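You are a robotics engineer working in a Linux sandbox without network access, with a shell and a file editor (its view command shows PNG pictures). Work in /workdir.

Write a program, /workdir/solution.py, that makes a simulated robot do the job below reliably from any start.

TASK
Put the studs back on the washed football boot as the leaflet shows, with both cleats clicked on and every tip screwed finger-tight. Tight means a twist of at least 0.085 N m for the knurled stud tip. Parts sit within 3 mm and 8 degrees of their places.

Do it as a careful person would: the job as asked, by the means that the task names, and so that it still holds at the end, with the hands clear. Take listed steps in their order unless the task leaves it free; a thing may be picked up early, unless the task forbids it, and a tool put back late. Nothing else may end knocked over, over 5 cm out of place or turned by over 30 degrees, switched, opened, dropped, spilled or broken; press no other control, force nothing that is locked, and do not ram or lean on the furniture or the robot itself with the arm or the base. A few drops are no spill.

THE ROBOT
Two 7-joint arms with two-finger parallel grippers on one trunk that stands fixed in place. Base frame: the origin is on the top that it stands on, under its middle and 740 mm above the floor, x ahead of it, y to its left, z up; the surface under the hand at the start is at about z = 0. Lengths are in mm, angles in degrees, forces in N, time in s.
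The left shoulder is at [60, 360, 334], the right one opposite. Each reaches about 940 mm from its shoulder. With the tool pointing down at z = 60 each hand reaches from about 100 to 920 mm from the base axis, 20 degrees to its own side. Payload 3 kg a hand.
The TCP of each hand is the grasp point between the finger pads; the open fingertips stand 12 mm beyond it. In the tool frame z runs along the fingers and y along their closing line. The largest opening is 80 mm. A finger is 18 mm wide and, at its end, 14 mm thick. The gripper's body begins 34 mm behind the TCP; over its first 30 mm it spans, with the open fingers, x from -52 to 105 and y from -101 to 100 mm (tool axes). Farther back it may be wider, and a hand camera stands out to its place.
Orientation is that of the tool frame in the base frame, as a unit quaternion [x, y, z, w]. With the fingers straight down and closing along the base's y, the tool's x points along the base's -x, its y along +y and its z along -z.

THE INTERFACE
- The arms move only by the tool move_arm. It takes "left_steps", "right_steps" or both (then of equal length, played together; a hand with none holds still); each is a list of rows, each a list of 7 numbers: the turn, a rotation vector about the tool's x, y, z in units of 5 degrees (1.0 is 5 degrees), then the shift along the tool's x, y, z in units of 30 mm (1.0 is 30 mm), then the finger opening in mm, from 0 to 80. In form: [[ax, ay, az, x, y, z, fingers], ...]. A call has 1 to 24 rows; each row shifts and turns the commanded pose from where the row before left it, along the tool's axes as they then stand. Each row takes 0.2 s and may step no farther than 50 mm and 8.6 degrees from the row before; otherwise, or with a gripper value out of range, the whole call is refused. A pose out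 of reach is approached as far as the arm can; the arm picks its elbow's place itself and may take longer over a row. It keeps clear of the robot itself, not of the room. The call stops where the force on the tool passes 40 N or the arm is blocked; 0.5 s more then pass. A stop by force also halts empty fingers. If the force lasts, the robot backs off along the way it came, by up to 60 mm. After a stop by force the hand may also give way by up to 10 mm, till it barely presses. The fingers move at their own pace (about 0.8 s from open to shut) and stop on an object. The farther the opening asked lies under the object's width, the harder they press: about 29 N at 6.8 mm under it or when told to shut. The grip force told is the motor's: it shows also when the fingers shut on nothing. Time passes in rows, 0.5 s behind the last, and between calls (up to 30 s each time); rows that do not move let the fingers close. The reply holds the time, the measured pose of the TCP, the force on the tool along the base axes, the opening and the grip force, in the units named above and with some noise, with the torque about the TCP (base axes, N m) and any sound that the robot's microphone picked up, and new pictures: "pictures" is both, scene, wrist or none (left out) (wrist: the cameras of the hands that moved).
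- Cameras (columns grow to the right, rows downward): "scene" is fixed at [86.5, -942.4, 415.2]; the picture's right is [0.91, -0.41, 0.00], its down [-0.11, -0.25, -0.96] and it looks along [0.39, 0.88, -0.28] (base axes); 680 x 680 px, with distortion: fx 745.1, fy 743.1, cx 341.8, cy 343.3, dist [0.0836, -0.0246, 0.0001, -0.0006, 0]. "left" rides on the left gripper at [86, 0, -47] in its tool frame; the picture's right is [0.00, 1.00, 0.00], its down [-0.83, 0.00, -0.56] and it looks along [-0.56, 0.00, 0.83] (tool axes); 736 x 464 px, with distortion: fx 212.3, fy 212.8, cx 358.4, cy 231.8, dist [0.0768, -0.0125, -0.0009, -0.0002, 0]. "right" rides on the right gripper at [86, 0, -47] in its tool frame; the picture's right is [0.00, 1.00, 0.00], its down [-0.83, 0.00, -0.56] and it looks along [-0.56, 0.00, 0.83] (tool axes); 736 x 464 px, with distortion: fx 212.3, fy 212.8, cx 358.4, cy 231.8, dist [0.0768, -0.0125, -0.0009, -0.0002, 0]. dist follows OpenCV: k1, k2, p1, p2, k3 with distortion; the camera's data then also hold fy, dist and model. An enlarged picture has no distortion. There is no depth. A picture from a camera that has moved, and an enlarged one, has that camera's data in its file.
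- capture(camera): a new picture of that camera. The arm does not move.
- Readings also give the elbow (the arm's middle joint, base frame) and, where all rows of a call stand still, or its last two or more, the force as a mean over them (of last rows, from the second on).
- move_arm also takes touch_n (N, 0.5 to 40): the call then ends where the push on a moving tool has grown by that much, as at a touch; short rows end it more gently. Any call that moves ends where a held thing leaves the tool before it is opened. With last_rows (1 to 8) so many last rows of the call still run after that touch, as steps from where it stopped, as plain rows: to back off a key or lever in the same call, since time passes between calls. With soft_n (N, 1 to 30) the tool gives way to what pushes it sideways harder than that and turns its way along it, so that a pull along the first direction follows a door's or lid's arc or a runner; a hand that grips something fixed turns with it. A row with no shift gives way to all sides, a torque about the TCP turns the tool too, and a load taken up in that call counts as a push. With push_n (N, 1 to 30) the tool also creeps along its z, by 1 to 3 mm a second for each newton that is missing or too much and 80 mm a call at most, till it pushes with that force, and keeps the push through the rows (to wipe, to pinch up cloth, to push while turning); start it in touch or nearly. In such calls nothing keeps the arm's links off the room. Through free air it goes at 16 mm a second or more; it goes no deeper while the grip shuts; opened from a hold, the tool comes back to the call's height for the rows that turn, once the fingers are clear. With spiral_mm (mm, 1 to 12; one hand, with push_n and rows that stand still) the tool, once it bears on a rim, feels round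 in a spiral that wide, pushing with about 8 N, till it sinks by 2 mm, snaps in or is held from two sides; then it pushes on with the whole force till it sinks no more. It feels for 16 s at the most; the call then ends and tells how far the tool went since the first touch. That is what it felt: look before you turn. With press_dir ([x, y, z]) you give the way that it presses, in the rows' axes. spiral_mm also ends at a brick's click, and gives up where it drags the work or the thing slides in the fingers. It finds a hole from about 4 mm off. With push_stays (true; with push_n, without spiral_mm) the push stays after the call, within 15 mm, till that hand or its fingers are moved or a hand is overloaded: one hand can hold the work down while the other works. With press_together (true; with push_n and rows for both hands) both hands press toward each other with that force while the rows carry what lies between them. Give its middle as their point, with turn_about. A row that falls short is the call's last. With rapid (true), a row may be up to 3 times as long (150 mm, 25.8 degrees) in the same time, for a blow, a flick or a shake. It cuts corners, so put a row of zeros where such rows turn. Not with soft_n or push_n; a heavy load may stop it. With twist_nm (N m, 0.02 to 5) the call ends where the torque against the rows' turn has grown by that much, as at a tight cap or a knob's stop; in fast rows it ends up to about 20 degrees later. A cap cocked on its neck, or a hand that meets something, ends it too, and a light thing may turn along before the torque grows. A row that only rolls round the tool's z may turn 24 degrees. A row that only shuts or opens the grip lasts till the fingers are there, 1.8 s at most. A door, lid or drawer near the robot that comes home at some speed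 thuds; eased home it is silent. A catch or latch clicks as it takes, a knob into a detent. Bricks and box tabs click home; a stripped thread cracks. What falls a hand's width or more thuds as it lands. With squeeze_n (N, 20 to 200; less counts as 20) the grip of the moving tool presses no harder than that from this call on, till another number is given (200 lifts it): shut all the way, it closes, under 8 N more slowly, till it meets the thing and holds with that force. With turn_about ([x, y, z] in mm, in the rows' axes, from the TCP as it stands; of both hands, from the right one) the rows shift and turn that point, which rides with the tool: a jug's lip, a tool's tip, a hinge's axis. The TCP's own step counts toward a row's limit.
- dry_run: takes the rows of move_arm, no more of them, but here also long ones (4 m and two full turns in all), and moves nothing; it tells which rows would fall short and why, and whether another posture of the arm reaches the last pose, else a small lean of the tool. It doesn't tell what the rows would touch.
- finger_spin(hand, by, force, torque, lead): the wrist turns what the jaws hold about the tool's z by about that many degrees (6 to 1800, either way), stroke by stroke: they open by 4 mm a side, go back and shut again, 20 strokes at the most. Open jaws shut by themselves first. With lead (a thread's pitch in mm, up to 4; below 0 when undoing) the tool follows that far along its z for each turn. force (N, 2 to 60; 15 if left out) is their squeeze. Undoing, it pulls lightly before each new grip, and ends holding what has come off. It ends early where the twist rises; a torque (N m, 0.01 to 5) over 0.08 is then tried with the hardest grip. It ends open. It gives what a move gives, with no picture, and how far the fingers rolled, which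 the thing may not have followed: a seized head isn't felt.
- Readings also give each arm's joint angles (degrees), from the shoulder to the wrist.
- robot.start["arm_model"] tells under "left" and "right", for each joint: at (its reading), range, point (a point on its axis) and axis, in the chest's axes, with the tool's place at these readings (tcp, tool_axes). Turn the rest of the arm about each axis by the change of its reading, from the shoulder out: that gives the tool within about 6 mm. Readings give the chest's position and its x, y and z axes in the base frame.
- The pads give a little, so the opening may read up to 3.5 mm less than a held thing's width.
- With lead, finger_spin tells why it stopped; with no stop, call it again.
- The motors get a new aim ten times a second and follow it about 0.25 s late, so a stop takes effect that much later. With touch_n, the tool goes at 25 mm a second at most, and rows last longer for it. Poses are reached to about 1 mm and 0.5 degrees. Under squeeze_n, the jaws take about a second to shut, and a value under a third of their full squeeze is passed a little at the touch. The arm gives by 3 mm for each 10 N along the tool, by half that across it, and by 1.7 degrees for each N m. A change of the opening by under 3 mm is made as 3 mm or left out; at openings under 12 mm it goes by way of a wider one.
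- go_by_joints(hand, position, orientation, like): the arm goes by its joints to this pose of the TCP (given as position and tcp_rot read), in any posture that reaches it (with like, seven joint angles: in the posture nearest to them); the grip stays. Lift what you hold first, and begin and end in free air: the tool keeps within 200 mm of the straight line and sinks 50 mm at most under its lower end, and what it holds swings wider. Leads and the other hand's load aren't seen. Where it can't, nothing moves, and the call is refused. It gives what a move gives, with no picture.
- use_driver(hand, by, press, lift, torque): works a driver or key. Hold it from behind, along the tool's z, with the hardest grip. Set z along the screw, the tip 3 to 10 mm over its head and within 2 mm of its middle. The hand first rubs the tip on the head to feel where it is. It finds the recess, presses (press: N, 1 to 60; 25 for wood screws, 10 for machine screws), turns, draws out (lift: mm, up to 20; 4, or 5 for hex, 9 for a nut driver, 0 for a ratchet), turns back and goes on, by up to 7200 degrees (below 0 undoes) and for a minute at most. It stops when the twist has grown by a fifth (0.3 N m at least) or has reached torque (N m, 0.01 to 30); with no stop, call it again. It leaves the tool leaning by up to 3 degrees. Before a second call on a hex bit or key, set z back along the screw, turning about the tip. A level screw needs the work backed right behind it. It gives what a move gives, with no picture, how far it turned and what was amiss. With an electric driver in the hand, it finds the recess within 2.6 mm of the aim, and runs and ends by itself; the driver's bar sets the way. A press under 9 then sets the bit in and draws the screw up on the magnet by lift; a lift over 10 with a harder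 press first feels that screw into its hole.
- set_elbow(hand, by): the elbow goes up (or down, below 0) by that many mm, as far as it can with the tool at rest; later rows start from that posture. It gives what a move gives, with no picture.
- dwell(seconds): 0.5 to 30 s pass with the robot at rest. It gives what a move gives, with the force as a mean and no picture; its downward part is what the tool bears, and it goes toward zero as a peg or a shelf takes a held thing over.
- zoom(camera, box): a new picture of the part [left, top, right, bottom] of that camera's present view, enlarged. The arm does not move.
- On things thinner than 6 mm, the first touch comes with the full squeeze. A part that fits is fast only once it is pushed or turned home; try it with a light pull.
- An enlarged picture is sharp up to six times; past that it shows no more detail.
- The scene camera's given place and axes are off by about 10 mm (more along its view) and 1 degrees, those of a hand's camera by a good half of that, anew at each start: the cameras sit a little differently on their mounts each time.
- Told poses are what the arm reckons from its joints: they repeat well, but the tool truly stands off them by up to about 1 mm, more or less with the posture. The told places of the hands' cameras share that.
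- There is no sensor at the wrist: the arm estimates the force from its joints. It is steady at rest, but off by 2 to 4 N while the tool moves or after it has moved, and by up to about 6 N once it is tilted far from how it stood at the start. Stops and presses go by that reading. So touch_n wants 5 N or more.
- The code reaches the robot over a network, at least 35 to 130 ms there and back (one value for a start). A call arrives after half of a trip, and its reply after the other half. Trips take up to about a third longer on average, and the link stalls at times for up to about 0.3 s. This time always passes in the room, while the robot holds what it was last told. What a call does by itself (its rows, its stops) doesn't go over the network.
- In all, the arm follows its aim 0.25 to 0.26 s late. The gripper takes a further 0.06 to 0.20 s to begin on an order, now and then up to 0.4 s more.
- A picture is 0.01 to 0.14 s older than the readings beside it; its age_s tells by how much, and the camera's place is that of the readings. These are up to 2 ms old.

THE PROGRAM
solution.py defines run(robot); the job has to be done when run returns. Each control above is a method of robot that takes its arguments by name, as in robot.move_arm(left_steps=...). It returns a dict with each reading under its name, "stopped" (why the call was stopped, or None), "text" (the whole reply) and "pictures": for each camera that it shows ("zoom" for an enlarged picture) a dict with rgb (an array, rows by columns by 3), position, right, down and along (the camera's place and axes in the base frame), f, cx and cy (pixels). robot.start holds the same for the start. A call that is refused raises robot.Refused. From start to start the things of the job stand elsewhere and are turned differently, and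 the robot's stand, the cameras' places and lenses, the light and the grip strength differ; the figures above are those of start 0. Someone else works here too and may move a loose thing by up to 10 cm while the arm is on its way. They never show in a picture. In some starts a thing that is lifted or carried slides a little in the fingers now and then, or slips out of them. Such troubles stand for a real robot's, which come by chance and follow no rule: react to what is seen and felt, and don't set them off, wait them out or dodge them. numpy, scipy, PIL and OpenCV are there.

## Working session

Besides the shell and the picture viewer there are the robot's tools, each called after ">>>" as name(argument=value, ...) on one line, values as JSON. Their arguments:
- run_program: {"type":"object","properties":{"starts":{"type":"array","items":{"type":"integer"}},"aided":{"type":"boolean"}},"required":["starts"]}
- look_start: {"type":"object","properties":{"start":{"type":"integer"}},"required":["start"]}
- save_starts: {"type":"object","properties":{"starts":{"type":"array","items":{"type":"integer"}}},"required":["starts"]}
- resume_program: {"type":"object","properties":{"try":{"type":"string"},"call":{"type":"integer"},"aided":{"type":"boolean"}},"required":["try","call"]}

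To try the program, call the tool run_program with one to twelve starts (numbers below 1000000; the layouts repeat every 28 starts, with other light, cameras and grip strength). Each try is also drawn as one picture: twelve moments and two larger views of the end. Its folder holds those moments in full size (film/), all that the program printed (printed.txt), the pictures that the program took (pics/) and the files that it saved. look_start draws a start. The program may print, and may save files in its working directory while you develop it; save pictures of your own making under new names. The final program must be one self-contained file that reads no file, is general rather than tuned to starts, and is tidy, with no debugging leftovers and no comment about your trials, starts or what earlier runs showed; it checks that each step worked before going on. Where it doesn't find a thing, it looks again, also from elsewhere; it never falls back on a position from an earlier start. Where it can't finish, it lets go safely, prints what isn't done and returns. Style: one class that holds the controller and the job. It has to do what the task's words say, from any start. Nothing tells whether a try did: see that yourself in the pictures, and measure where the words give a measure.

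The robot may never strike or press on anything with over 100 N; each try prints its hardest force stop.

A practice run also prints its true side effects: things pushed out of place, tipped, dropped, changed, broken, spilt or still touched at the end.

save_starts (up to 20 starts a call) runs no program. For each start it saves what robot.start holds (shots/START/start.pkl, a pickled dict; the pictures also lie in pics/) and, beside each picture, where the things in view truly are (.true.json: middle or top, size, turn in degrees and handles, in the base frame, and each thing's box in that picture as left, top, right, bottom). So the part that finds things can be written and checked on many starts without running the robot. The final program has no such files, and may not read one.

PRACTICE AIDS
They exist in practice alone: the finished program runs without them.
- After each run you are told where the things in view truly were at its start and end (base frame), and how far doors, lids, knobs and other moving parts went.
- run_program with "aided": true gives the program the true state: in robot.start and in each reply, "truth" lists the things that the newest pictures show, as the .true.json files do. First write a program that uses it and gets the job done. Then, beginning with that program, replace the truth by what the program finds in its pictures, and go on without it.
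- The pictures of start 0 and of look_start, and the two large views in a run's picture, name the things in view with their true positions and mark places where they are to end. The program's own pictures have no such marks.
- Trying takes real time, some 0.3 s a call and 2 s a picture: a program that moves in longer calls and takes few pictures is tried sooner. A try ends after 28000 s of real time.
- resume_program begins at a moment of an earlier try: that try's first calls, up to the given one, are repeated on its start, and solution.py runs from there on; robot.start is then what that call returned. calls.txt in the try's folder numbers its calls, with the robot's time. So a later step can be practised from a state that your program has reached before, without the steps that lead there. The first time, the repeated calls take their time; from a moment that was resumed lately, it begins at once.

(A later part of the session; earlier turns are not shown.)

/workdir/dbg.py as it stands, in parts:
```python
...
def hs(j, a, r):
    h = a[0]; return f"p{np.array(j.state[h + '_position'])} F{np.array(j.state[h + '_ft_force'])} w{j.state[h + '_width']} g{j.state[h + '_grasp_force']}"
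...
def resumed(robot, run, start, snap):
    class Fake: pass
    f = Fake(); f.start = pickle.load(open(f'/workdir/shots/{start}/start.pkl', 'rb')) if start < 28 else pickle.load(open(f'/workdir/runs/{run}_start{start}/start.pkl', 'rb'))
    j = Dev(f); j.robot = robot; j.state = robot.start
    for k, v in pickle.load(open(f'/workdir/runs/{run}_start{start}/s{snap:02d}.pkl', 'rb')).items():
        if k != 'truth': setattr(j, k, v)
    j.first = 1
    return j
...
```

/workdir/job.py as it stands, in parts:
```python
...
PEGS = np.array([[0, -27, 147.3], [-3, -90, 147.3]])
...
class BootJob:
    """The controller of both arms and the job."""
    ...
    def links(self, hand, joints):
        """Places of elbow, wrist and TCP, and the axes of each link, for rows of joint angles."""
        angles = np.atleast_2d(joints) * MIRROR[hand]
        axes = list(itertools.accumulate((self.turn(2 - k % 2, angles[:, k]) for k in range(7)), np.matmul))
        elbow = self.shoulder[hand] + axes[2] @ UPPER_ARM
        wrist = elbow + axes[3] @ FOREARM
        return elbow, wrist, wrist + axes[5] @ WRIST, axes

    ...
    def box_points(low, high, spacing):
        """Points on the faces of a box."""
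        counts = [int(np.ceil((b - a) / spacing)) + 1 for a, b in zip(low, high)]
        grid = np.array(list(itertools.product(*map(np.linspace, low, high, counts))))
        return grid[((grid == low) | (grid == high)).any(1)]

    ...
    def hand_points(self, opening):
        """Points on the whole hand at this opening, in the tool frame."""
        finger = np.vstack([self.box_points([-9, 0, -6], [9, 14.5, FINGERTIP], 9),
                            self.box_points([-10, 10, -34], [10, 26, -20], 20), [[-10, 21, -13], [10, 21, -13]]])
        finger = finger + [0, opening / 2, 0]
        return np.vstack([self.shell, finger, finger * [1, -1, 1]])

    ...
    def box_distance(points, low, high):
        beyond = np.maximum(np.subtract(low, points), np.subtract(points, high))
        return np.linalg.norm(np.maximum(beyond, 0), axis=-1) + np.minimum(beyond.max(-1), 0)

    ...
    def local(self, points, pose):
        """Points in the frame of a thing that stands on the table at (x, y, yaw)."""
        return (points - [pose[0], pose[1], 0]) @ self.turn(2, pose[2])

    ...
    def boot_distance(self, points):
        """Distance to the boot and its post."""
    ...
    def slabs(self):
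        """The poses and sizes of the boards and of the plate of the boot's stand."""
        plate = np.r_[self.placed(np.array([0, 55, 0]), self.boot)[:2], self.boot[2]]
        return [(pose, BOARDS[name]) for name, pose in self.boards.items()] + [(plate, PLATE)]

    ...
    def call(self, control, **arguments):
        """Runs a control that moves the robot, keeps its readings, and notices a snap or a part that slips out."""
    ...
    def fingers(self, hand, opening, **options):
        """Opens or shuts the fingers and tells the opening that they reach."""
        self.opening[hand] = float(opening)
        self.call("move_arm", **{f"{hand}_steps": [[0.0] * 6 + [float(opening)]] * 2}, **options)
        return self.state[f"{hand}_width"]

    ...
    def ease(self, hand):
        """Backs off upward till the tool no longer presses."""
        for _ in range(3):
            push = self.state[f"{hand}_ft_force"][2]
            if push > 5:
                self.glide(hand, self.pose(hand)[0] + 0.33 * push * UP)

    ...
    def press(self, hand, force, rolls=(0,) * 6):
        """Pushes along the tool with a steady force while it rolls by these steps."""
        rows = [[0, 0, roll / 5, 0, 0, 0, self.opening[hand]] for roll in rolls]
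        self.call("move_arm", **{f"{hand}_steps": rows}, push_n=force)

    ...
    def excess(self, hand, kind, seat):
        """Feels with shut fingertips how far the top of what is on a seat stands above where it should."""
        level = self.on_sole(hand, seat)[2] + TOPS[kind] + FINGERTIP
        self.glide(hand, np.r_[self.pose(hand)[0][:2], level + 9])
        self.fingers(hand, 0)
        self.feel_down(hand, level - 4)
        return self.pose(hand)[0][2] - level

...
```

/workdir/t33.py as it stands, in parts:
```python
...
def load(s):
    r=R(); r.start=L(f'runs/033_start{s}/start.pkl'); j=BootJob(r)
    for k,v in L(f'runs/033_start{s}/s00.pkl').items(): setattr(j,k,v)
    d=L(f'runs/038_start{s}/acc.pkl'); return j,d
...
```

```bash
cd /workdir && cut -c1-220 runs/040_start53/log.txt | head -70; echo; grep -n "" runs/040_start53/calls.txt | sed -n 140,165p | cut -c1-200
```

```text
45  get_bearings left -> None mount[-2.99, 0.37, -8.45, -0.61, -0.14, 0.69] sole[ 189.2 -150.1   -0.2    0.4] leaf[ 413.9 -422.6   -3.7] cpu11
91  get_bearings right -> None mount[5.06, 5.64, 8.49, -0.49, 0.53, 0.3] sole[ 190.2 -149.5    0.1    0.5] leaf[ 416.4 -413.7   -2.7] 
138  survey [[  90.2 -149.5] [ 260.2  100.5] [ 310.2 -149.5] [ 260.2  -> None {'peg board': '[189.2 169.2 106. ]', 'block': '[ 219.1 -401.    90. ]'} w[171 140]1.7 w[185  91]1.7 w[205 201]1.7 w[192 249]1.7 o[156 188]1.6 
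138   plan_fetch 2 <l [192   0   0   0   0] c0.0 (cleat [339.5  73.    7. ]  1.52)> 
170   examine left -> (cleat [339.3  74.1   7. ]  2.00) k1 w20.4 T blue [0.7 0.9 0. ]/0 
176     descend [0.3 0.1 0.2] 
187     check_grip left -> (cleat [-0.7 -0.3  6.3]  0.68) k2 w12.8 T blue [1.1 1.  0.6]/1 
187     sight_seat left [  0.  -27.  147.3] -> [ 189.1 -177.4  147.7] k3 w12.8  
192       descend [ 0.  -0.1 -3.2] 
195    offer left [  0.  -27.  147.3] -> None p[ 189.4 -177.9  158. ] F[-0.5 -0.6  1. ] w12.8 g23.5 sunk3.1 held[-0.4 -0.3  6.4] 
195    wriggle left [  0.  -27.  147.3] 1.8 -> None p[ 189.4 -177.9  158. ] F[-0.5 -0.6  1. ] w12.8 g23.5 sunk3.1 held[-0.4 -0.3  6.4] 
207   click_on RAISED Trouble('the cleat does not snap on') p[ 189.6 -178.7  156.3] F[-4.3  9.6 29.3] w12.6 g24.2
207  next_step RAISED Trouble('the cleat does not snap on') 
211   check_grip left -> (cleat [-1.6 -0.4  6.3]  0.64) k4 w12.6 T blue [1.6 1.9 0.9]/2 
226  put_aside left left right -> None <l [] c0.0 (cleat [400.   10.2   7. ]  2.00)>T blue [ 3.  -0.2  0. ]/0 
241    excess left cleat [  0.  -27.  147.3] -> -4.6  
247    survey [ 189.1 -177.4  147.7] -> None {'peg board': '[189.2 169.2 106. ]', 'block': '[ 219.1 -401.3   90. ]'} w[172 138]1.7 w[186  90]1.7 w[192 249]1.7 w[207 200]1.7 o[156 188]1.6 t[ 275 -277]1.6 o[143 235]1.6 c[1
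247   make_good left cleat [  0.  -27.  147.3] -> False  
247   plan_fetch 2 <l [180   0   0   0   0] c0.0 (cleat [401.9   7.6   7. ]  1.51)> 
265   examine left -> (cleat [402.4   9.6   7. ]  2.00) k5 w21.0 T blue [0.6 0.4 0. ]/0 
271     descend [0.2 0.1 0.2] 
281     check_grip left -> (cleat [-0.6 -0.2  6.3]  0.69) k6 w12.6 T blue [0.9 1.1 0.6]/0 
281     sight_seat left [  0.  -27.  147.3] -> [ 188.6 -176.6  147.7] k7 w12.6  
287       descend [ 0.3 -0.5 -3. ] 
289    offer left [  0.  -27.  147.3] -> None p[ 188.7 -176.8  157.8] F[-2.1 -0.7  1.6] w12.6 g24.5 sunk3.3 held[-0.2 -0.2  6.4] 
289    wriggle left [  0.  -27.  147.3] 1.8 -> None p[ 188.7 -176.8  157.8] F[-2.1 -0.7  1.6] w12.6 g24.5 sunk3.3 held[-0.2 -0.2  6.4] 
302   click_on RAISED Trouble('the cleat does not snap on') p[ 189.2 -177.4  156.3] F[-2.9  7.3 30. ] w12.8 g23.7
302  next_step RAISED Trouble('the cleat does not snap on') 
305   check_grip left -> (cleat [-0.9  0.3  6.3]  0.68) k8 w12.6 T blue [1.  1.5 0.2]/1 
320  put_aside left left right -> None <l [] c0.0 (cleat [400.   11.1   7. ]  2.00)>T blue [1.  0.9 0. ]/0 
338    excess left cleat [  0.  -27.  147.3] -> -4.5  
343    survey [ 188.6 -176.6  147.7] -> None {'peg board': '[189.2 169.2 106. ]', 'block': '[ 218.9 -401.4   90. ]'} w[186  90]1.7 w[172 138]1.7 w[192 249]1.7 w[207 200]1.7 o[156 188]1.6 t[ 275 -277]1.6 o[143 235]1.6 c[1
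343   make_good left cleat [  0.  -27.  147.3] -> False  cpu5
343   plan_fetch 2 <l [180   0   0   0   0] c0.0 (cleat [400.    9.2   7. ]  1.53)> 
360   examine left -> (cleat [400.3  11.4   7. ]  2.00) k9 w21.0 T blue [0.7 0.6 0. ]/0 
366     descend [ 0.6 -0.6  0.4] 
380     check_grip left -> (cleat [-0.1 -0.8  6.1]  0.64) k10 w12.8 T blue [1.1 1.2 0.5]/0 
380     sight_seat left [  0.  -27.  147.3] -> [ 189.2 -176.3  147.7] k11 w12.8  
385       descend [-0.3 -0.3 -2.8] 
387    offer left [  0.  -27.  147.3] -> None p[ 189.7 -176.4  158. ] F[-1.3 -1.   1.1] w12.8 g24.2 sunk2.8 held[-0.5 -0.8  6.1] 
387    wriggle left [  0.  -27.  147.3] 1.8 -> None p[ 189.7 -176.4  158. ] F[-1.3 -1.   1.1] w12.8 g24.2 sunk2.8 held[-0.5 -0.8  6.1] 
400   click_on RAISED Trouble('the cleat does not snap on') p[ 189.9 -177.5  156.5] F[-1.6  6.1 30.5] w12.6 g24.4
400  next_step RAISED Trouble('the cleat does not snap on') 
403   check_grip left -> (cleat [-1.1 -0.1  6. ]  0.63) k12 w12.6 T blue [-0.5  2.1  1.1]/1 
420  put_aside left left right -> None <l [] c0.0 (cleat [400.   11.4   7. ]  2.00)>T blue [ 1.  -1.4  0. ]/0 
436    excess left cleat [  0.  -27.  147.3] -> -3.7  
444    survey [ 189.2 -176.3  147.7] -> None {'peg board': '[189.2 169.2 106. ]', 'block': '[ 218.2 -401.1   90. ]'} w[186  90]1.7 w[192 249]1.7 w[172 138]1.7 w[207 200]1.7 o[156 188]1.6 t[ 275 -277]1.6 o[143 235]1.6 c[1
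444   make_good left cleat [  0.  -27.  147.3] -> False  
444   plan_fetch 2 <l [180   0   0   0   0] c0.0 (cleat [399.3   8.    7. ]  1.52)> 
460   examine left -> (cleat [400.1   9.6   7. ]  2.00) k13 w21.0 T blue [0.9 0.4 0. ]/0 
466     descend [-0.5 -0.9  0.4] 
478     check_grip left -> (cleat [0.5 0.3 6.1]  0.71) k14 w12.6 T blue [1.3 0.3 0.1]/0 
478     sight_seat left [  0.  -27.  147.3] -> [ 188.2 -175.7  147.7] k15 w12.6  
483       descend [ 0.1  0.1 -3. ] 
486    offer left [  0.  -27.  147.3] -> None p[ 187.7 -176.   157.6] F[-1.5 -0.3  1.9] w12.6 g24.4 sunk3.2 held[0.6 0.3 6.1] 
486    wriggle left [  0.  -27.  147.3] 1.8 -> None p[ 187.7 -176.   157.6] F[-1.5 -0.3  1.9] w12.6 g24.4 sunk3.2 held[0.6 0.3 6.1] 
498   click_on RAISED Trouble('the cleat does not snap on') p[ 188.2 -176.6  156.3] F[-2.6  9.  29.7] w12.6 g23.5
498  next_step RAISED Trouble('the cleat does not snap on') 
499  ! move_arm [] stopped in row 1 (left hand): the force on the tool passed its limit at 40 N (the readings are from after the 
499  leave RAISED Trouble('the left hand met something') p[ 188.1 -176.7  156.6] F[-0.7 -1.   2.9] w12.6 g23.9 [  65.9   15.7   10.6  126.8   -4.9   37.9 -100.2]
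501   check_grip left -> (cleat [-0.9  0.3  6. ]  0.68) k16 w12.6 T blue [ 2.6 -0.3  1.4]/1 
516  put_aside left left right -> None <l [] c0.0 (cleat [400.   11.9   7. ]  2.00)>T blue [2.  1.1 0. ]/0 
534    excess left cleat [  0.  -27.  147.3] -> -4.1  
539    survey [ 188.2 -175.7  147.7] -> None {'peg board': '[189.2 169.2 106. ]', 'block': '[ 218.7 -401.6   90. ]'} w[186  90]1.7 w[172 138]1.7 w[192 249]1.7 w[206 200]1.7 o[156 188]1.6 t[ 275 -277]1.6 o[143 235]1.6 c[1
539   make_good left cleat [  0.  -27.  147.3] -> False  cpu5
539   plan_fetch 2 <l [180   0   0   0   0] c0.0 (cleat [399.9  10.1   7. ]  1.53)> 
556   examine left -> (cleat [401.4  12.4   7. ]  2.00) k17 w21.0 T blue [0.6 0.6 0. ]/0 
562     descend [-0.1  0.1  0.3] 
577     check_grip left -> (cleat [ 0.4 -0.5  6.3]  0.64) k18 w13.2 T blue [0.2 0.9 0.4]/0 
577     sight_seat left [  0.  -27.  147.3] -> [ 189.4 -176.9  147.7] k19 w13.2  

140:140 188.1 s move_arm
141:141 189.2 s move_arm
142:142 190.2 s move_arm
143:143 191.2 s move_arm
144:144 192.1 s move_arm
145:145 194.9 s move_arm
146:146 196.7 s move_arm
147:147 198.5 s move_arm
148:148 200.2 s move_arm
149:149 202.0 s move_arm
150:150 203.8 s move_arm
151:151 205.6 s move_arm
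152:152 207.3 s move_arm
153:153 208.1 s move_arm
154:154 208.9 s move_arm
155:155 209.7 s move_arm
156:156 210.6 s move_arm
157:157 210.7 s zoom
158:158 210.9 s capture
159:159 213.2 s go_by_joints
160:160 214.7 s go_by_joints
161:161 215.8 s go_by_joints
162:162 219.1 s go_by_joints
163:163 219.8 s move_arm
164:164 220.8 s move_arm
165:165 223.4 s move_arm
```

```bash
cd /workdir && awk '$1>=1700' runs/040_start38/log.txt | cut -c1-220 | head -70
```

```text
1706    ! finger_spin [] None 400.0 3 63.7 -142.2
1730    ! finger_spin [] the twist at the wrist rose to the torque asked for 114.0 3 -142.2 -42.7
1730   screw_in left [-29.  -50.  146.4] -> None p[261.7 100.4 162.8] F[ 2.3 -0.4 -1.6] w21.6 g0.1 
1736   excess left tip [-29.  -50.  146.4] -> -0.1  
1737  next_step  -> None DONE boot[290.5 151.2  -0. ] cpu21
1737   plan_fetch 3 <r [205  53   0  -3  10] c13.4 (tip [232.1 213.1   8. ]  1.10)> cpu31
1788   examine right -> (tip [232.  212.8   8. ]  2.00) k60 w20.9 T knurl[-1.   0.2  0. ]/0 
1794     descend [ 4.4  0.2 -4.1] STOP
1794   pick RAISED Trouble('the fingers met something beside the tip') p[225.3 209.6  23.9] F[1.  0.1 1.1] w20.9 g0.4 [  80.9   38.3    0.2  118.6 -104.8   43.6  -29.4]
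1794  next_step RAISED Trouble('the fingers met something beside the tip') 
1798   plan_fetch 1 <r [ 23 -34  -2  -5   9] c15.7 (tip [232.  212.8   8. ]  2.00)> cpu15
1824   examine right -> (tip [231.2 212.6   8. ]  2.00) k61 w20.9 T knurl[-0.2  0.4  0. ]/0 
1831     descend [-1.1  0.6 -3.1] STOP
1831   pick RAISED Trouble('the fingers met something beside the tip') p[220.8 208.2  18.9] F[ 0.2  2.  -1.5] w20.9 g0.1 [118.8  49.1 -42.8 125.  -29.2  -0.9  97.2]
1831  next_step RAISED Trouble('the fingers met something beside the tip') 
1834   plan_fetch 1 <l [206  53   0  -3  10] c12.0 (tip [231.2 212.6   8. ]  2.00)> cpu14
1876   examine left -> (tip [231.2 212.6   8. ]  2.00) k62 w20.9 T knurl[-0.2  0.4  0. ]/0 
1883     descend [ 4.6 -0.1 -3.8] 
1883   pick RAISED Trouble('the fingers met something beside the tip') p[225.1 209.7  24.3] F[1.5 0.4 4.1] w20.9 g0.0 [ 77.   18.3  -4.4 167.5 -85.3  51.3   7.1]
1883  next_step RAISED Trouble('the fingers met something beside the tip') 
1886   plan_fetch 1 <r [205  53   0  -3  10] c15.6 (tip [231.2 212.6   8. ]  2.00)> cpu15
1930   examine right -> (tip [231.8 212.7   8. ]  2.00) k63 w20.9 T knurl[-0.8  0.3  0. ]/0 
1935     descend [ 4.  -0.1 -3.9] STOP
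1935   pick RAISED Trouble('the fingers met something beside the tip') p[225.8 210.1  23.4] F[ 0.4  0.3 -0.4] w20.9 g0.0 [  71.8   39.2   10.2  118.3 -105.3   49.3  -30.6]
1935  next_step RAISED Trouble('the fingers met something beside the tip') 
1937   plan_fetch 1 <r [ 23 -34  -2  -5   9] c17.5 (tip [231.8 212.7   8. ]  2.00)> cpu14
1962   examine right -> (tip [232.7 213.2   8. ]  2.00) k64 w20.9 T knurl[-1.7 -0.2  0. ]/0 
1967     descend [-2.2  0.2 -4.1] STOP
1967   pick RAISED Trouble('the fingers met something beside the tip') p[222.8 208.6  20.3] F[ 2.   0.7 -0.4] w20.9 g0.1 [118.3  48.8 -42.8 124.8 -31.1  -0.9  98.6]
1967  next_step RAISED Trouble('the fingers met something beside the tip') 
1969   plan_fetch 1 <r [-15 -28  -4  -5   9] c16.1 (tip [232.7 213.2   8. ]  2.00)> cpu12
1989   examine right -> (tip [231.9 213.    8. ]  2.00) k65 w20.9 T knurl[-0.9  0.   0. ]/0 
1995     descend [ 0.   0.3 -0.2] 
1999    check_grip right -> (tip [-4.   0.1 12.3] [-0.49, -0.0, -0.87] 0.65) k66 w12.2 T knurl[-1.   0.2 -0.1]/2 
2027   put_aside right right left -> None <r [] c0.8 (tip [ 200.  -128.8    8. ]  2.00)>T knurl[-1.   0.8  0. ]/1 
2027   plan_fetch 3 <l [96  0  0  0  0] c0.1 (tip [ 200.  -128.8    8. ]  2.00)> 
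2044   examine left -> (tip [ 199.3 -128.1    8. ]  2.00) k67 w20.9 T knurl[-0.3  0.1  0. ]/1 
2050     descend [0.3 0.1 0.1] 
2068     check_grip left -> (tip [-0.8 -0.4 10.7]  0.56) k68 w12.2 T knurl[-1.1 -0.6 -0.1]/0 
2068      bare [320.3 100.5 146.5] -> False  
2068     sight_seat left [ 29.  -50.  146.4] -> [320.3 100.5 146.5] k69 w12.2  
2074       descend [ 0.5  0.1 -2.9] 
2076    offer left [ 29.  -50.  146.4] -> None p[319.5 101.  165.8] F[-0.3 -0.6  1.3] w12.6 g35.1 sunk0.6 held[-0.4 -0.4 10.7] 
2135    ! finger_spin [] None 400.0 3 57.9 -151.4
2161    ! finger_spin [] the twist at the wrist rose to the torque asked for 111.0 3 -151.4 -56.8
2161   screw_in left [ 29.  -50.  146.4] -> None p[318.3 101.5 163.4] F[ 0.6 -0.8 -0.1] w21.6 g0.1 
2166   excess left tip [ 29.  -50.  146.4] -> -0.2  
2167  next_step  -> None DONE boot[291.9 150.6  -0. ] cpu18
```

```bash
cd /workdir && cat mk.sh; cat exp20.py | head -40; ls runs/040_start53 | head -40 | tr '\n' ' '; cat /tmp/ed1.py | head -20
```

```text
#!/bin/bash
cat job.py dbg.py $1 > solution.py
def offer(self, hand, seat):
    plan = self.inside[hand]
    held = self.check_grip(hand)
    self.held[hand] = {**held, "at": held["at"] * [0, 0, 1], "axis": -UP}
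    place = self.sight_seat(hand, seat)
    place[2] = self.pose(hand)[0][2] - self.foot_level(hand) + seat[2]
    print('held', held['at'], 'toolx', plan['axes'][:, 0].round(2).tolist(), 'seat', place)
    for dy in (0, 1, 2, -1, -2):
        row = []
        for dx in (0, 1, 2, -1, -2):
            self.settle(hand, place + [dx, dy, 2.5], plan['axes'])
            p0 = self.pose(hand)[0]
            self.feel_down(hand, place[2] - 3.5)
            p = self.pose(hand)[0]
            row.append(f"{(p0-place)[:2]}{(p-place)}")
            self.glide(hand, np.r_[p[:2], place[2] + 2.5])
        print(' '.join(row))
    print(self.sight_seat(hand, seat))
    raise SystemExit
Dev.offer = offer
def run(robot):
    j = resumed(robot, '026', 10, 0)
    try: j.mount_part(*STEPS[0])
    except SystemExit: pass
calls.txt film film.png k001_examine.pkl k002_check_grip.pkl k003_sight_seat.pkl k004_check_grip.pkl k005_examine.pkl k006_check_grip.pkl k007_sight_seat.pkl k008_check_grip.pkl k009_examine.pkl k010_check_grip.pkl k011_sight_seat.pkl k012_check_grip.pkl k013_examine.pkl k014_check_grip.pkl k015_sight_seat.pkl k016_check_grip.pkl k017_examine.pkl k018_check_grip.pkl k019_sight_seat.pkl k020_check_grip.pkl log.txt pics printed.txt s00.pkl solution.py start.pkl import re
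s=open('job.py').read()
def rep(a,b,n=1):
    global s
    assert s.count(a)==n,(s.count(a),a)
    s=s.replace(a,b)
def between(a,b,new):
    global s
    i=s.index(a); k=s.index(b,i)
    s=s[:i]+new+s[k:]

rep('''# The wooden boards and the plate of the boot's stand: length, width and height, and the level that parts stand on.
BOARDS = {"peg board": (200, 100, 12, 16), "block": (150, 100, 18, 18)}
PLATE = (100, 154, 10, 10)
''','''# The wooden boards and the plate of the boot's stand (length, width, height), and the shoulders of the peg board's pins.
BOARDS = {"peg board": (200, 100, 12), "block": (150, 100, 18)}
PLATE = (100, 154, 10)
PINS = np.array([[x, y, 16.0] for x in (-75, -25, 25, 75) for y in (-25, 25)])
''')
rep('''RIM = 1.1
```

```bash
cd /workdir && cat > exp41.py <<'EOF'

def run(robot):
    j = resumed(robot, '040', 53, 0); h = 'left'
    j.opening[h] = 0.0
    seat = PEGS[0]
    def say(t): print(t, hs(j, [h], 0), j.snapped)
    say('start')
    j.fingers(h, 20)
    print('excess', j.excess(h, 'cleat', seat)); say('touch')
    for f in (10, 14, 18, 22, 26, 30):
        if not j.snapped:
            j.press(h, f); say(f)
    for k in range(3):
        if not j.snapped:
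            j.call('move_arm', left_steps=[[0, 0, 0, 0, 0, 0.6 / 30, 0]] + [[0] * 7] * 3); say('row')
    j.ease(h)
    print('excess', j.excess(h, 'cleat', seat)); say('touch')
EOF
./mk.sh exp41.py
```

```text
(no output)
```

>>> resume_program(try="040_start53", call=145, aided=true)

```text
start 53: the program ran to its end; ended at 211 s after 11 calls; force stops 0; side effects: boot cleat0 is still touched; picture: runs/041_start53/film.png
truly, at the start (base frame, mm): orange stud collar middle [145.0, 237.0, 21.0], turned -74.0 degrees; orange stud collar middle [159.0, 188.0, 21.0], turned -74.0 degrees; white stud collar middle [172.0, 140.0, 20.0], turned -74.0 degrees; white stud collar middle [186.0, 92.0, 20.0], turned -74.0 degrees; white stud collar middle [193.0, 250.0, 20.0], turned -74.0 degrees; white stud collar middle [207.0, 202.0, 20.0], turned -74.0 degrees; blue cleat middle [340.0, 75.0, 7.0], turned -17.0 degrees; blue cleat middle [143.0, 9.0, 7.0], turned -21.0 degrees; knurled stud tip middle [118.0, -162.0, 8.0], turned 30.0 degrees; knurled stud tip middle [277.0, -276.0, 8.0], turned 105.0 degrees; knurled stud tip middle [344.0, -93.0, 8.0], turned -124.0 degrees; knurled stud tip middle [321.0, -188.0, 8.0], turned -34.0 degrees; boot leaflet middle [511.0, -423.0, 133.0], turned -92.0 degrees; football boot middle [190.0, -150.0, 96.0], turned -90.0 degrees
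truly, at the end (base frame, mm): orange stud collar middle [145.0, 237.0, 21.0], turned -74.0 degrees; orange stud collar middle [159.0, 188.0, 21.0], turned -74.0 degrees; white stud collar middle [172.0, 140.0, 20.0], turned -74.0 degrees; white stud collar middle [186.0, 92.0, 20.0], turned -74.0 degrees; white stud collar middle [193.0, 250.0, 20.0], turned -74.0 degrees; white stud collar middle [207.0, 202.0, 20.0], turned -74.0 degrees; blue cleat middle [143.0, 9.0, 7.0], turned -21.0 degrees; knurled stud tip middle [118.0, -162.0, 8.0], turned 30.0 degrees; knurled stud tip middle [299.0, -533.0, 8.0], turned 123.0 degrees; football boot middle [190.0, -150.0, 96.0], turned -90.0 degrees; drilled block middle [220.0, -400.0, 9.0], turned -90.0 degrees; peg board middle [190.0, 171.0, 10.0], turned -74.0 degrees; boot leaflet middle [511.0, -423.0, 133.0], turned -92.0 degrees
start p[ 189.2 -177.6  158.2] F[-0.5 -0.6  1. ] w12.8 g24.1 False
excess 2.020457752111213
touch p[ 189.2 -177.2  171.7] F[-0.4 -1.3  1. ] w0.0 g19.2 False
10 p[ 189.4 -177.6  171.5] F[-1.5  2.7  9.8] w0.0 g18.3 False
14 p[ 189.7 -177.6  171.4] F[-1.3  3.7 14.2] w0.0 g19.0 False
18 p[ 189.8 -177.5  170.4] F[-2.1  5.2 16. ] w0.0 g18.5 True
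excess 0.7204577521112299
touch p[ 189.9 -177.5  170.4] F[-0.6  0.4  0.7] w0.0 g18.6 True
```

```bash
cd /workdir
grep -h "excess .* cleat" runs/040_start*/log.txt | awk '{print $NF}' | tr '\n' ' '; echo; for k in orange white tip; do grep -h "excess .* $k" runs/040_start*/log.txt | awk '{print $NF}' | tr '\n' ' '; echo; done
cat off.py; cat > t53.py <<'EOF'
from off import *
import pickle
exec(open('job.py').read())
class F: pass
f=F(); f.start=pickle.load(open('runs/040_start38/start.pkl','rb'))
j=BootJob(f)
for k,v in pickle.load(open('runs/040_start38/s16.pkl','rb')).items(): setattr(j,k,v)
j.boot=np.array([290.5,151.2,0])
print(len(j.shell), len(j.hand_points(20)))
for hand,p,q in (('right',[225.3,209.6,23.9],[80.9,38.3,0.2,118.6,-104.8,43.6,-29.4]),('right',[220.8,208.2,18.9],[118.8,49.1,-42.8,125.,-29.2,-0.9,97.2]),('left',[225.1,209.7,24.3],[77.,18.3,-4.4,167.5,-85.3,51.3,7.1]),('right',[222.8,208.6,20.3],[118.3,48.8,-42.8,124.8,-31.1,-0.9,98.6])):
    _,_,tcp,ax=j.links(hand,np.array(q)); A=ax[6][0]
    fin=j.box_points([-9,0,-6],[9,14.5,12],1.)+[0,10.45,0]; fin=np.vstack([fin,fin*[1,-1,1]])
    for name,pts in (('fine',fin),('model',j.hand_points(20.9))):
        P=pts@A.T+p
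        pose,size=j.slabs()[-1]; half=np.divide(size,[2,2,1])
        d=j.box_distance(j.local(P,pose),-half,half)
        b=j.boot_distance(P)
        print(name,'plate',d.min().round(1),pts[d.argmin()].round(1),'boot',b.min().round(1),pts[b.argmin()].round(1),'z',P[:,2].min().round(1),pts[P[:,2].argmin()].round(1))
EOF
ls runs/040_start38/s*.pkl | tr '\n' ' '; python3 t53.py
```

```text
0.2 -0.2 0.2 0.1 0.5 -0.4 -4.6 -4.5 -3.7 -4.1 -0.5 -0.6 0.4 -0.0 
-2.1 -0.0 -0.1 0.6 0.0 0.2 -0.1 -2.0 0.0 -0.1 -0.0 -0.0 
0.1 -0.1 -0.2 -0.2 0.3 0.3 -0.3 -0.3 0.2 -0.1 -0.1 -0.4 -0.1 -0.3 -0.2 -0.6 -0.0 -0.0 -0.3 -1.8 -0.1 
0.2 -0.1 0.2 -0.1 -0.2 -0.5 0.3 0.5 0.3 0.2 0.1 -0.1 -0.2 -0.0 0.2 -0.1 -0.1 -0.2 -0.1 0.1 -0.1 -0.4 -0.4 -0.8 0.2 0.4 0.1 -3.6 -0.2 -0.2 -0.3 
import pickle, cv2, numpy as np, importlib, glob, time
from job import *
np.set_printoptions(suppress=True, precision=2, linewidth=160)
L=lambda f:pickle.load(open(f,'rb'))
class R: Refused=KeyboardInterrupt
def mkjob(s=0):
    r=R(); r.start=L(f'/workdir/shots/{s}/start.pkl'); return BootJob(r)
def draw(pic,pix,col=(0,255,255),im=None,gain=1.5):
    if im is None: im=np.clip(pic['rgb'][...,::-1]*gain,0,255).astype('uint8').copy()
    for p in pix: cv2.circle(im,tuple(np.round(p*4).astype(int)),4,col,-1,cv2.LINE_AA,2)
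    return im
def crop(im,c,h=150,size=300):
    M=np.array([[size/2/h,0,size/2-c[0]*size/2/h],[0,size/2/h,size/2-c[1]*size/2/h]]); return cv2.warpAffine(im,M,(size,size))
def sheet(ims,cols,f='v/a.png'):
    ims=list(ims)
    while len(ims)%cols: ims.append(np.zeros_like(ims[0]))
    cv2.imwrite(f,np.vstack([np.hstack(ims[i:i+cols]) for i in range(0,len(ims),cols)]))
import json, os
def loadpic(f,hand):
    d=json.load(open(f.replace('.png','.json'))); d={k:(np.array(v) if isinstance(v,list) else v) for k,v in d.items()}
    d['rgb']=cv2.imread(f)[...,::-1].astype('f4'); d['hand']=hand; return d
def load22(s,run='022'):
    d=L(f'/workdir/runs/{run}_start{s}/survey.pkl'); r=R(); r.start=d['start']; j=BootJob(r)
    for k in ('boot','leaflet','sole','mount','tint','boards'): setattr(j,k,d[k])
    for p in d['tiles']+[c[1] for c in d['close']]: p['rgb']=p['rgb'].astype('f4')
    return j,d
runs/040_start38/s00.pkl runs/040_start38/s01.pkl runs/040_start38/s02.pkl runs/040_start38/s03.pkl runs/040_start38/s04.pkl runs/040_start38/s05.pkl runs/040_start38/s06.pkl runs/040_start38/s07.pkl runs/040_start38/s08.pkl runs/040_start38/s09.pkl runs/040_start38/s10.pkl runs/040_start38/s11.pkl runs/040_start38/s12.pkl runs/040_start38/s13.pkl runs/040_start38/s14.pkl runs/040_start38/start.pkl Traceback (most recent call last):
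  File "/workdir/t53.py", line 7, in <module>
    for k,v in pickle.load(open('runs/040_start38/s16.pkl','rb')).items(): setattr(j,k,v)
                           ~~~~^^^^^^^^^^^^^^^^^^^^^^^^^^^^^^^^^
FileNotFoundError: [Errno 2] No such file or directory: 'runs/040_start38/s16.pkl'
```

```bash
cd /workdir && sed -i 's/s16.pkl/s13.pkl/' t53.py && python3 t53.py; grep -B8 -h "excess .* \(orange\|white\|tip\).* -> -\(2.1\|2.0\|1.8\|3.6\)" runs/040_start*/log.txt | cut -c1-200
```

```text
465 537
fine plate 0.5 [-9. 25. 12.] boot 25.8 [ 9. 25. 12.] z 9.1 [ -9. -25.  12.]
model plate 0.5 [-9. 25. 12.] boot 3.5 [ 95.   14.  -49.5] z 8.1 [-53. -17. -45.]
fine plate 0.7 [ -4. -25.  12.] boot 30.0 [-9.  16.2 10. ] z 3.4 [  9. -25.  12.]
model plate 3.4 [ -9. -25.  12.] boot 6.0 [ -28. -102.  -90.] z 3.4 [  9. -25.  12.]
fine plate 0.5 [-9. 25. 12.] boot 25.8 [ 9. 25. 12.] z 9.9 [ -9. -25.  12.]
model plate 0.5 [-9. 25. 12.] boot 3.2 [ 95.   14.  -49.5] z 8.6 [-53. -17. -45.]
fine plate 0.7 [ -1. -25.  12.] boot 30.0 [-7.  14.3 12. ] z 4.7 [  9. -25.  12.]
model plate 1.4 [  0. -25.  12.] boot 3.7 [ -28. -102.  -90.] z 4.7 [  9. -25.  12.]
312   plan_fetch 2 <r [204   0   0   0   0] c0.4 (orange [353.1 373.7  21. ]  1.62)> 
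331   examine right -> (orange [355.  372.6  21. ]  2.00) k11 w25.0 T orang[-1.   0.4  0. ]/0 
337     descend [ 0.4 -0.2 -0.3] 
349    check_grip right -> (orange [1.7 0.6 9.7]  0.72) k12 w16.4 T orang[-0.   2.3  0.1]/1 
349   offer RAISED Trouble('the orange collar has shifted in the fingers') p[218.2 141.6 207.6] F[-1.3 -0.3  1. ] w16.4 g42.6
349  next_step RAISED Trouble('the orange collar has shifted in the fingers') 
350   check_grip right -> (orange [1.7 0.7 9.9]  0.72) k13 w16.4 T orang[-0.   2.4  0.4]/1 
368  put_aside right left right -> None <r [] c1.1 (orange [440.  210.8   5. ]  2.00)>T orang[ 2.  -1.8  0. ]/0 
384    excess right orange [-21.  91. 150.] -> -2.1  
--
352   plan_fetch 2 <r [168   0   0   0   0] c0.5 (orange [283.8 311.3  21. ]  1.64)> 
365   examine right -> (orange [284.9 311.3  21. ]  2.00) k12 w25.0 T orang[ 0.1 -0.3  0. ]/0 
371     descend [-0.2 -0.1 -1.2] 
381    check_grip right -> (orange [-2.  -0.   9.7]  0.74) k13 w16.6 T orang[ 0.1 -1.6  1. ]/0 
381   offer RAISED Trouble('the orange collar has shifted in the fingers') p[171.4  89.6 207.7] F[-1.6 -0.5 -0.9] w16.6 g35.7
381  next_step RAISED Trouble('the orange collar has shifted in the fingers') 
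383   check_grip right -> (orange [-1.4  0.3  9.6]  0.75) k14 w16.6 T orang[ 0.5 -1.8  0.4]/0 
402  put_aside right left right -> None <r [] c1.1 (orange [360.   38.5   5. ]  2.00)>T orang[ 1.  -1.5  0. ]/0 
419    excess right orange [-21.  91. 150.] -> -2.0  
--
781   plan_fetch 2 <r [96  0  0  0  0] c1.0 (white [161.  190.3  19.5]  1.71)> 
794   examine right -> (white [162.  189.3  19.5]  2.00) k30 w25.0 T white[-0.   0.7  0.5]/0 
799     descend [ 0.3  0.1 -0.1] 
811    check_grip right -> (white [ 5.2 -0.7 10.1]  0.42) k31 w16.3 T white[ 5.6 -1.7 -3.5]/1 
811   offer RAISED Trouble('the white collar has shifted in the fingers') p[320.5 -98.9 205.6] F[0.1 0.  2.5] w16.3 g31.0
811  next_step RAISED Trouble('the white collar has shifted in the fingers') 
812   check_grip right -> (white [ 4.8 -0.4 10.4]  0.40) k32 w16.3 T white[ 5.8 -1.3 -4.1]/1 
827  put_aside right left right -> None <r [] c0.8 (white [480.   71.5   3.5]  2.00)>T white[-6.   1.5  0.5]/0 
843    excess left white [ 29.  -50.  146.4] -> -1.8  
--
1166  next_step  -> None DONE boot[292.7 -48.2  -0.4] cpu65
1166   plan_fetch 1 None cpu16
1166   plan_fetch 4 <l [144   0   0   0   0] c0.7 (tip [480.   70.7   8. ]  2.00)> 
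1194   examine left -> (tip [479.3  70.3   8. ]  2.00) k44 w21.1 T knurl[ 0.7 -0.3  0. ]/0 
1200     descend [-0.1 -0.6  0.2] 
1207   travel RAISED Trouble('the tip slipped out of the fingers') p[453.8  41.  261.3] F[-0.7 -2.4 -2.1] w0.0 g24.7 [   0.8   -2.5   38.1  132.1    1.5   49.7 -133.4]
1207  next_step RAISED Trouble('the tip slipped out of the fingers') 
1214  survey [453.8  41.  261.3] -> None {'peg board': '[196.4 196.5  58.5]', 'block': '[ 223.4 -249.3  112.3]'} t[401 -96]1.5 t[ 351 -199]1.4 t[515  85]1.2 t[  48 -281]1.2 
1232    excess right tip [ 28.   -5.  146.4] -> -3.6  
```

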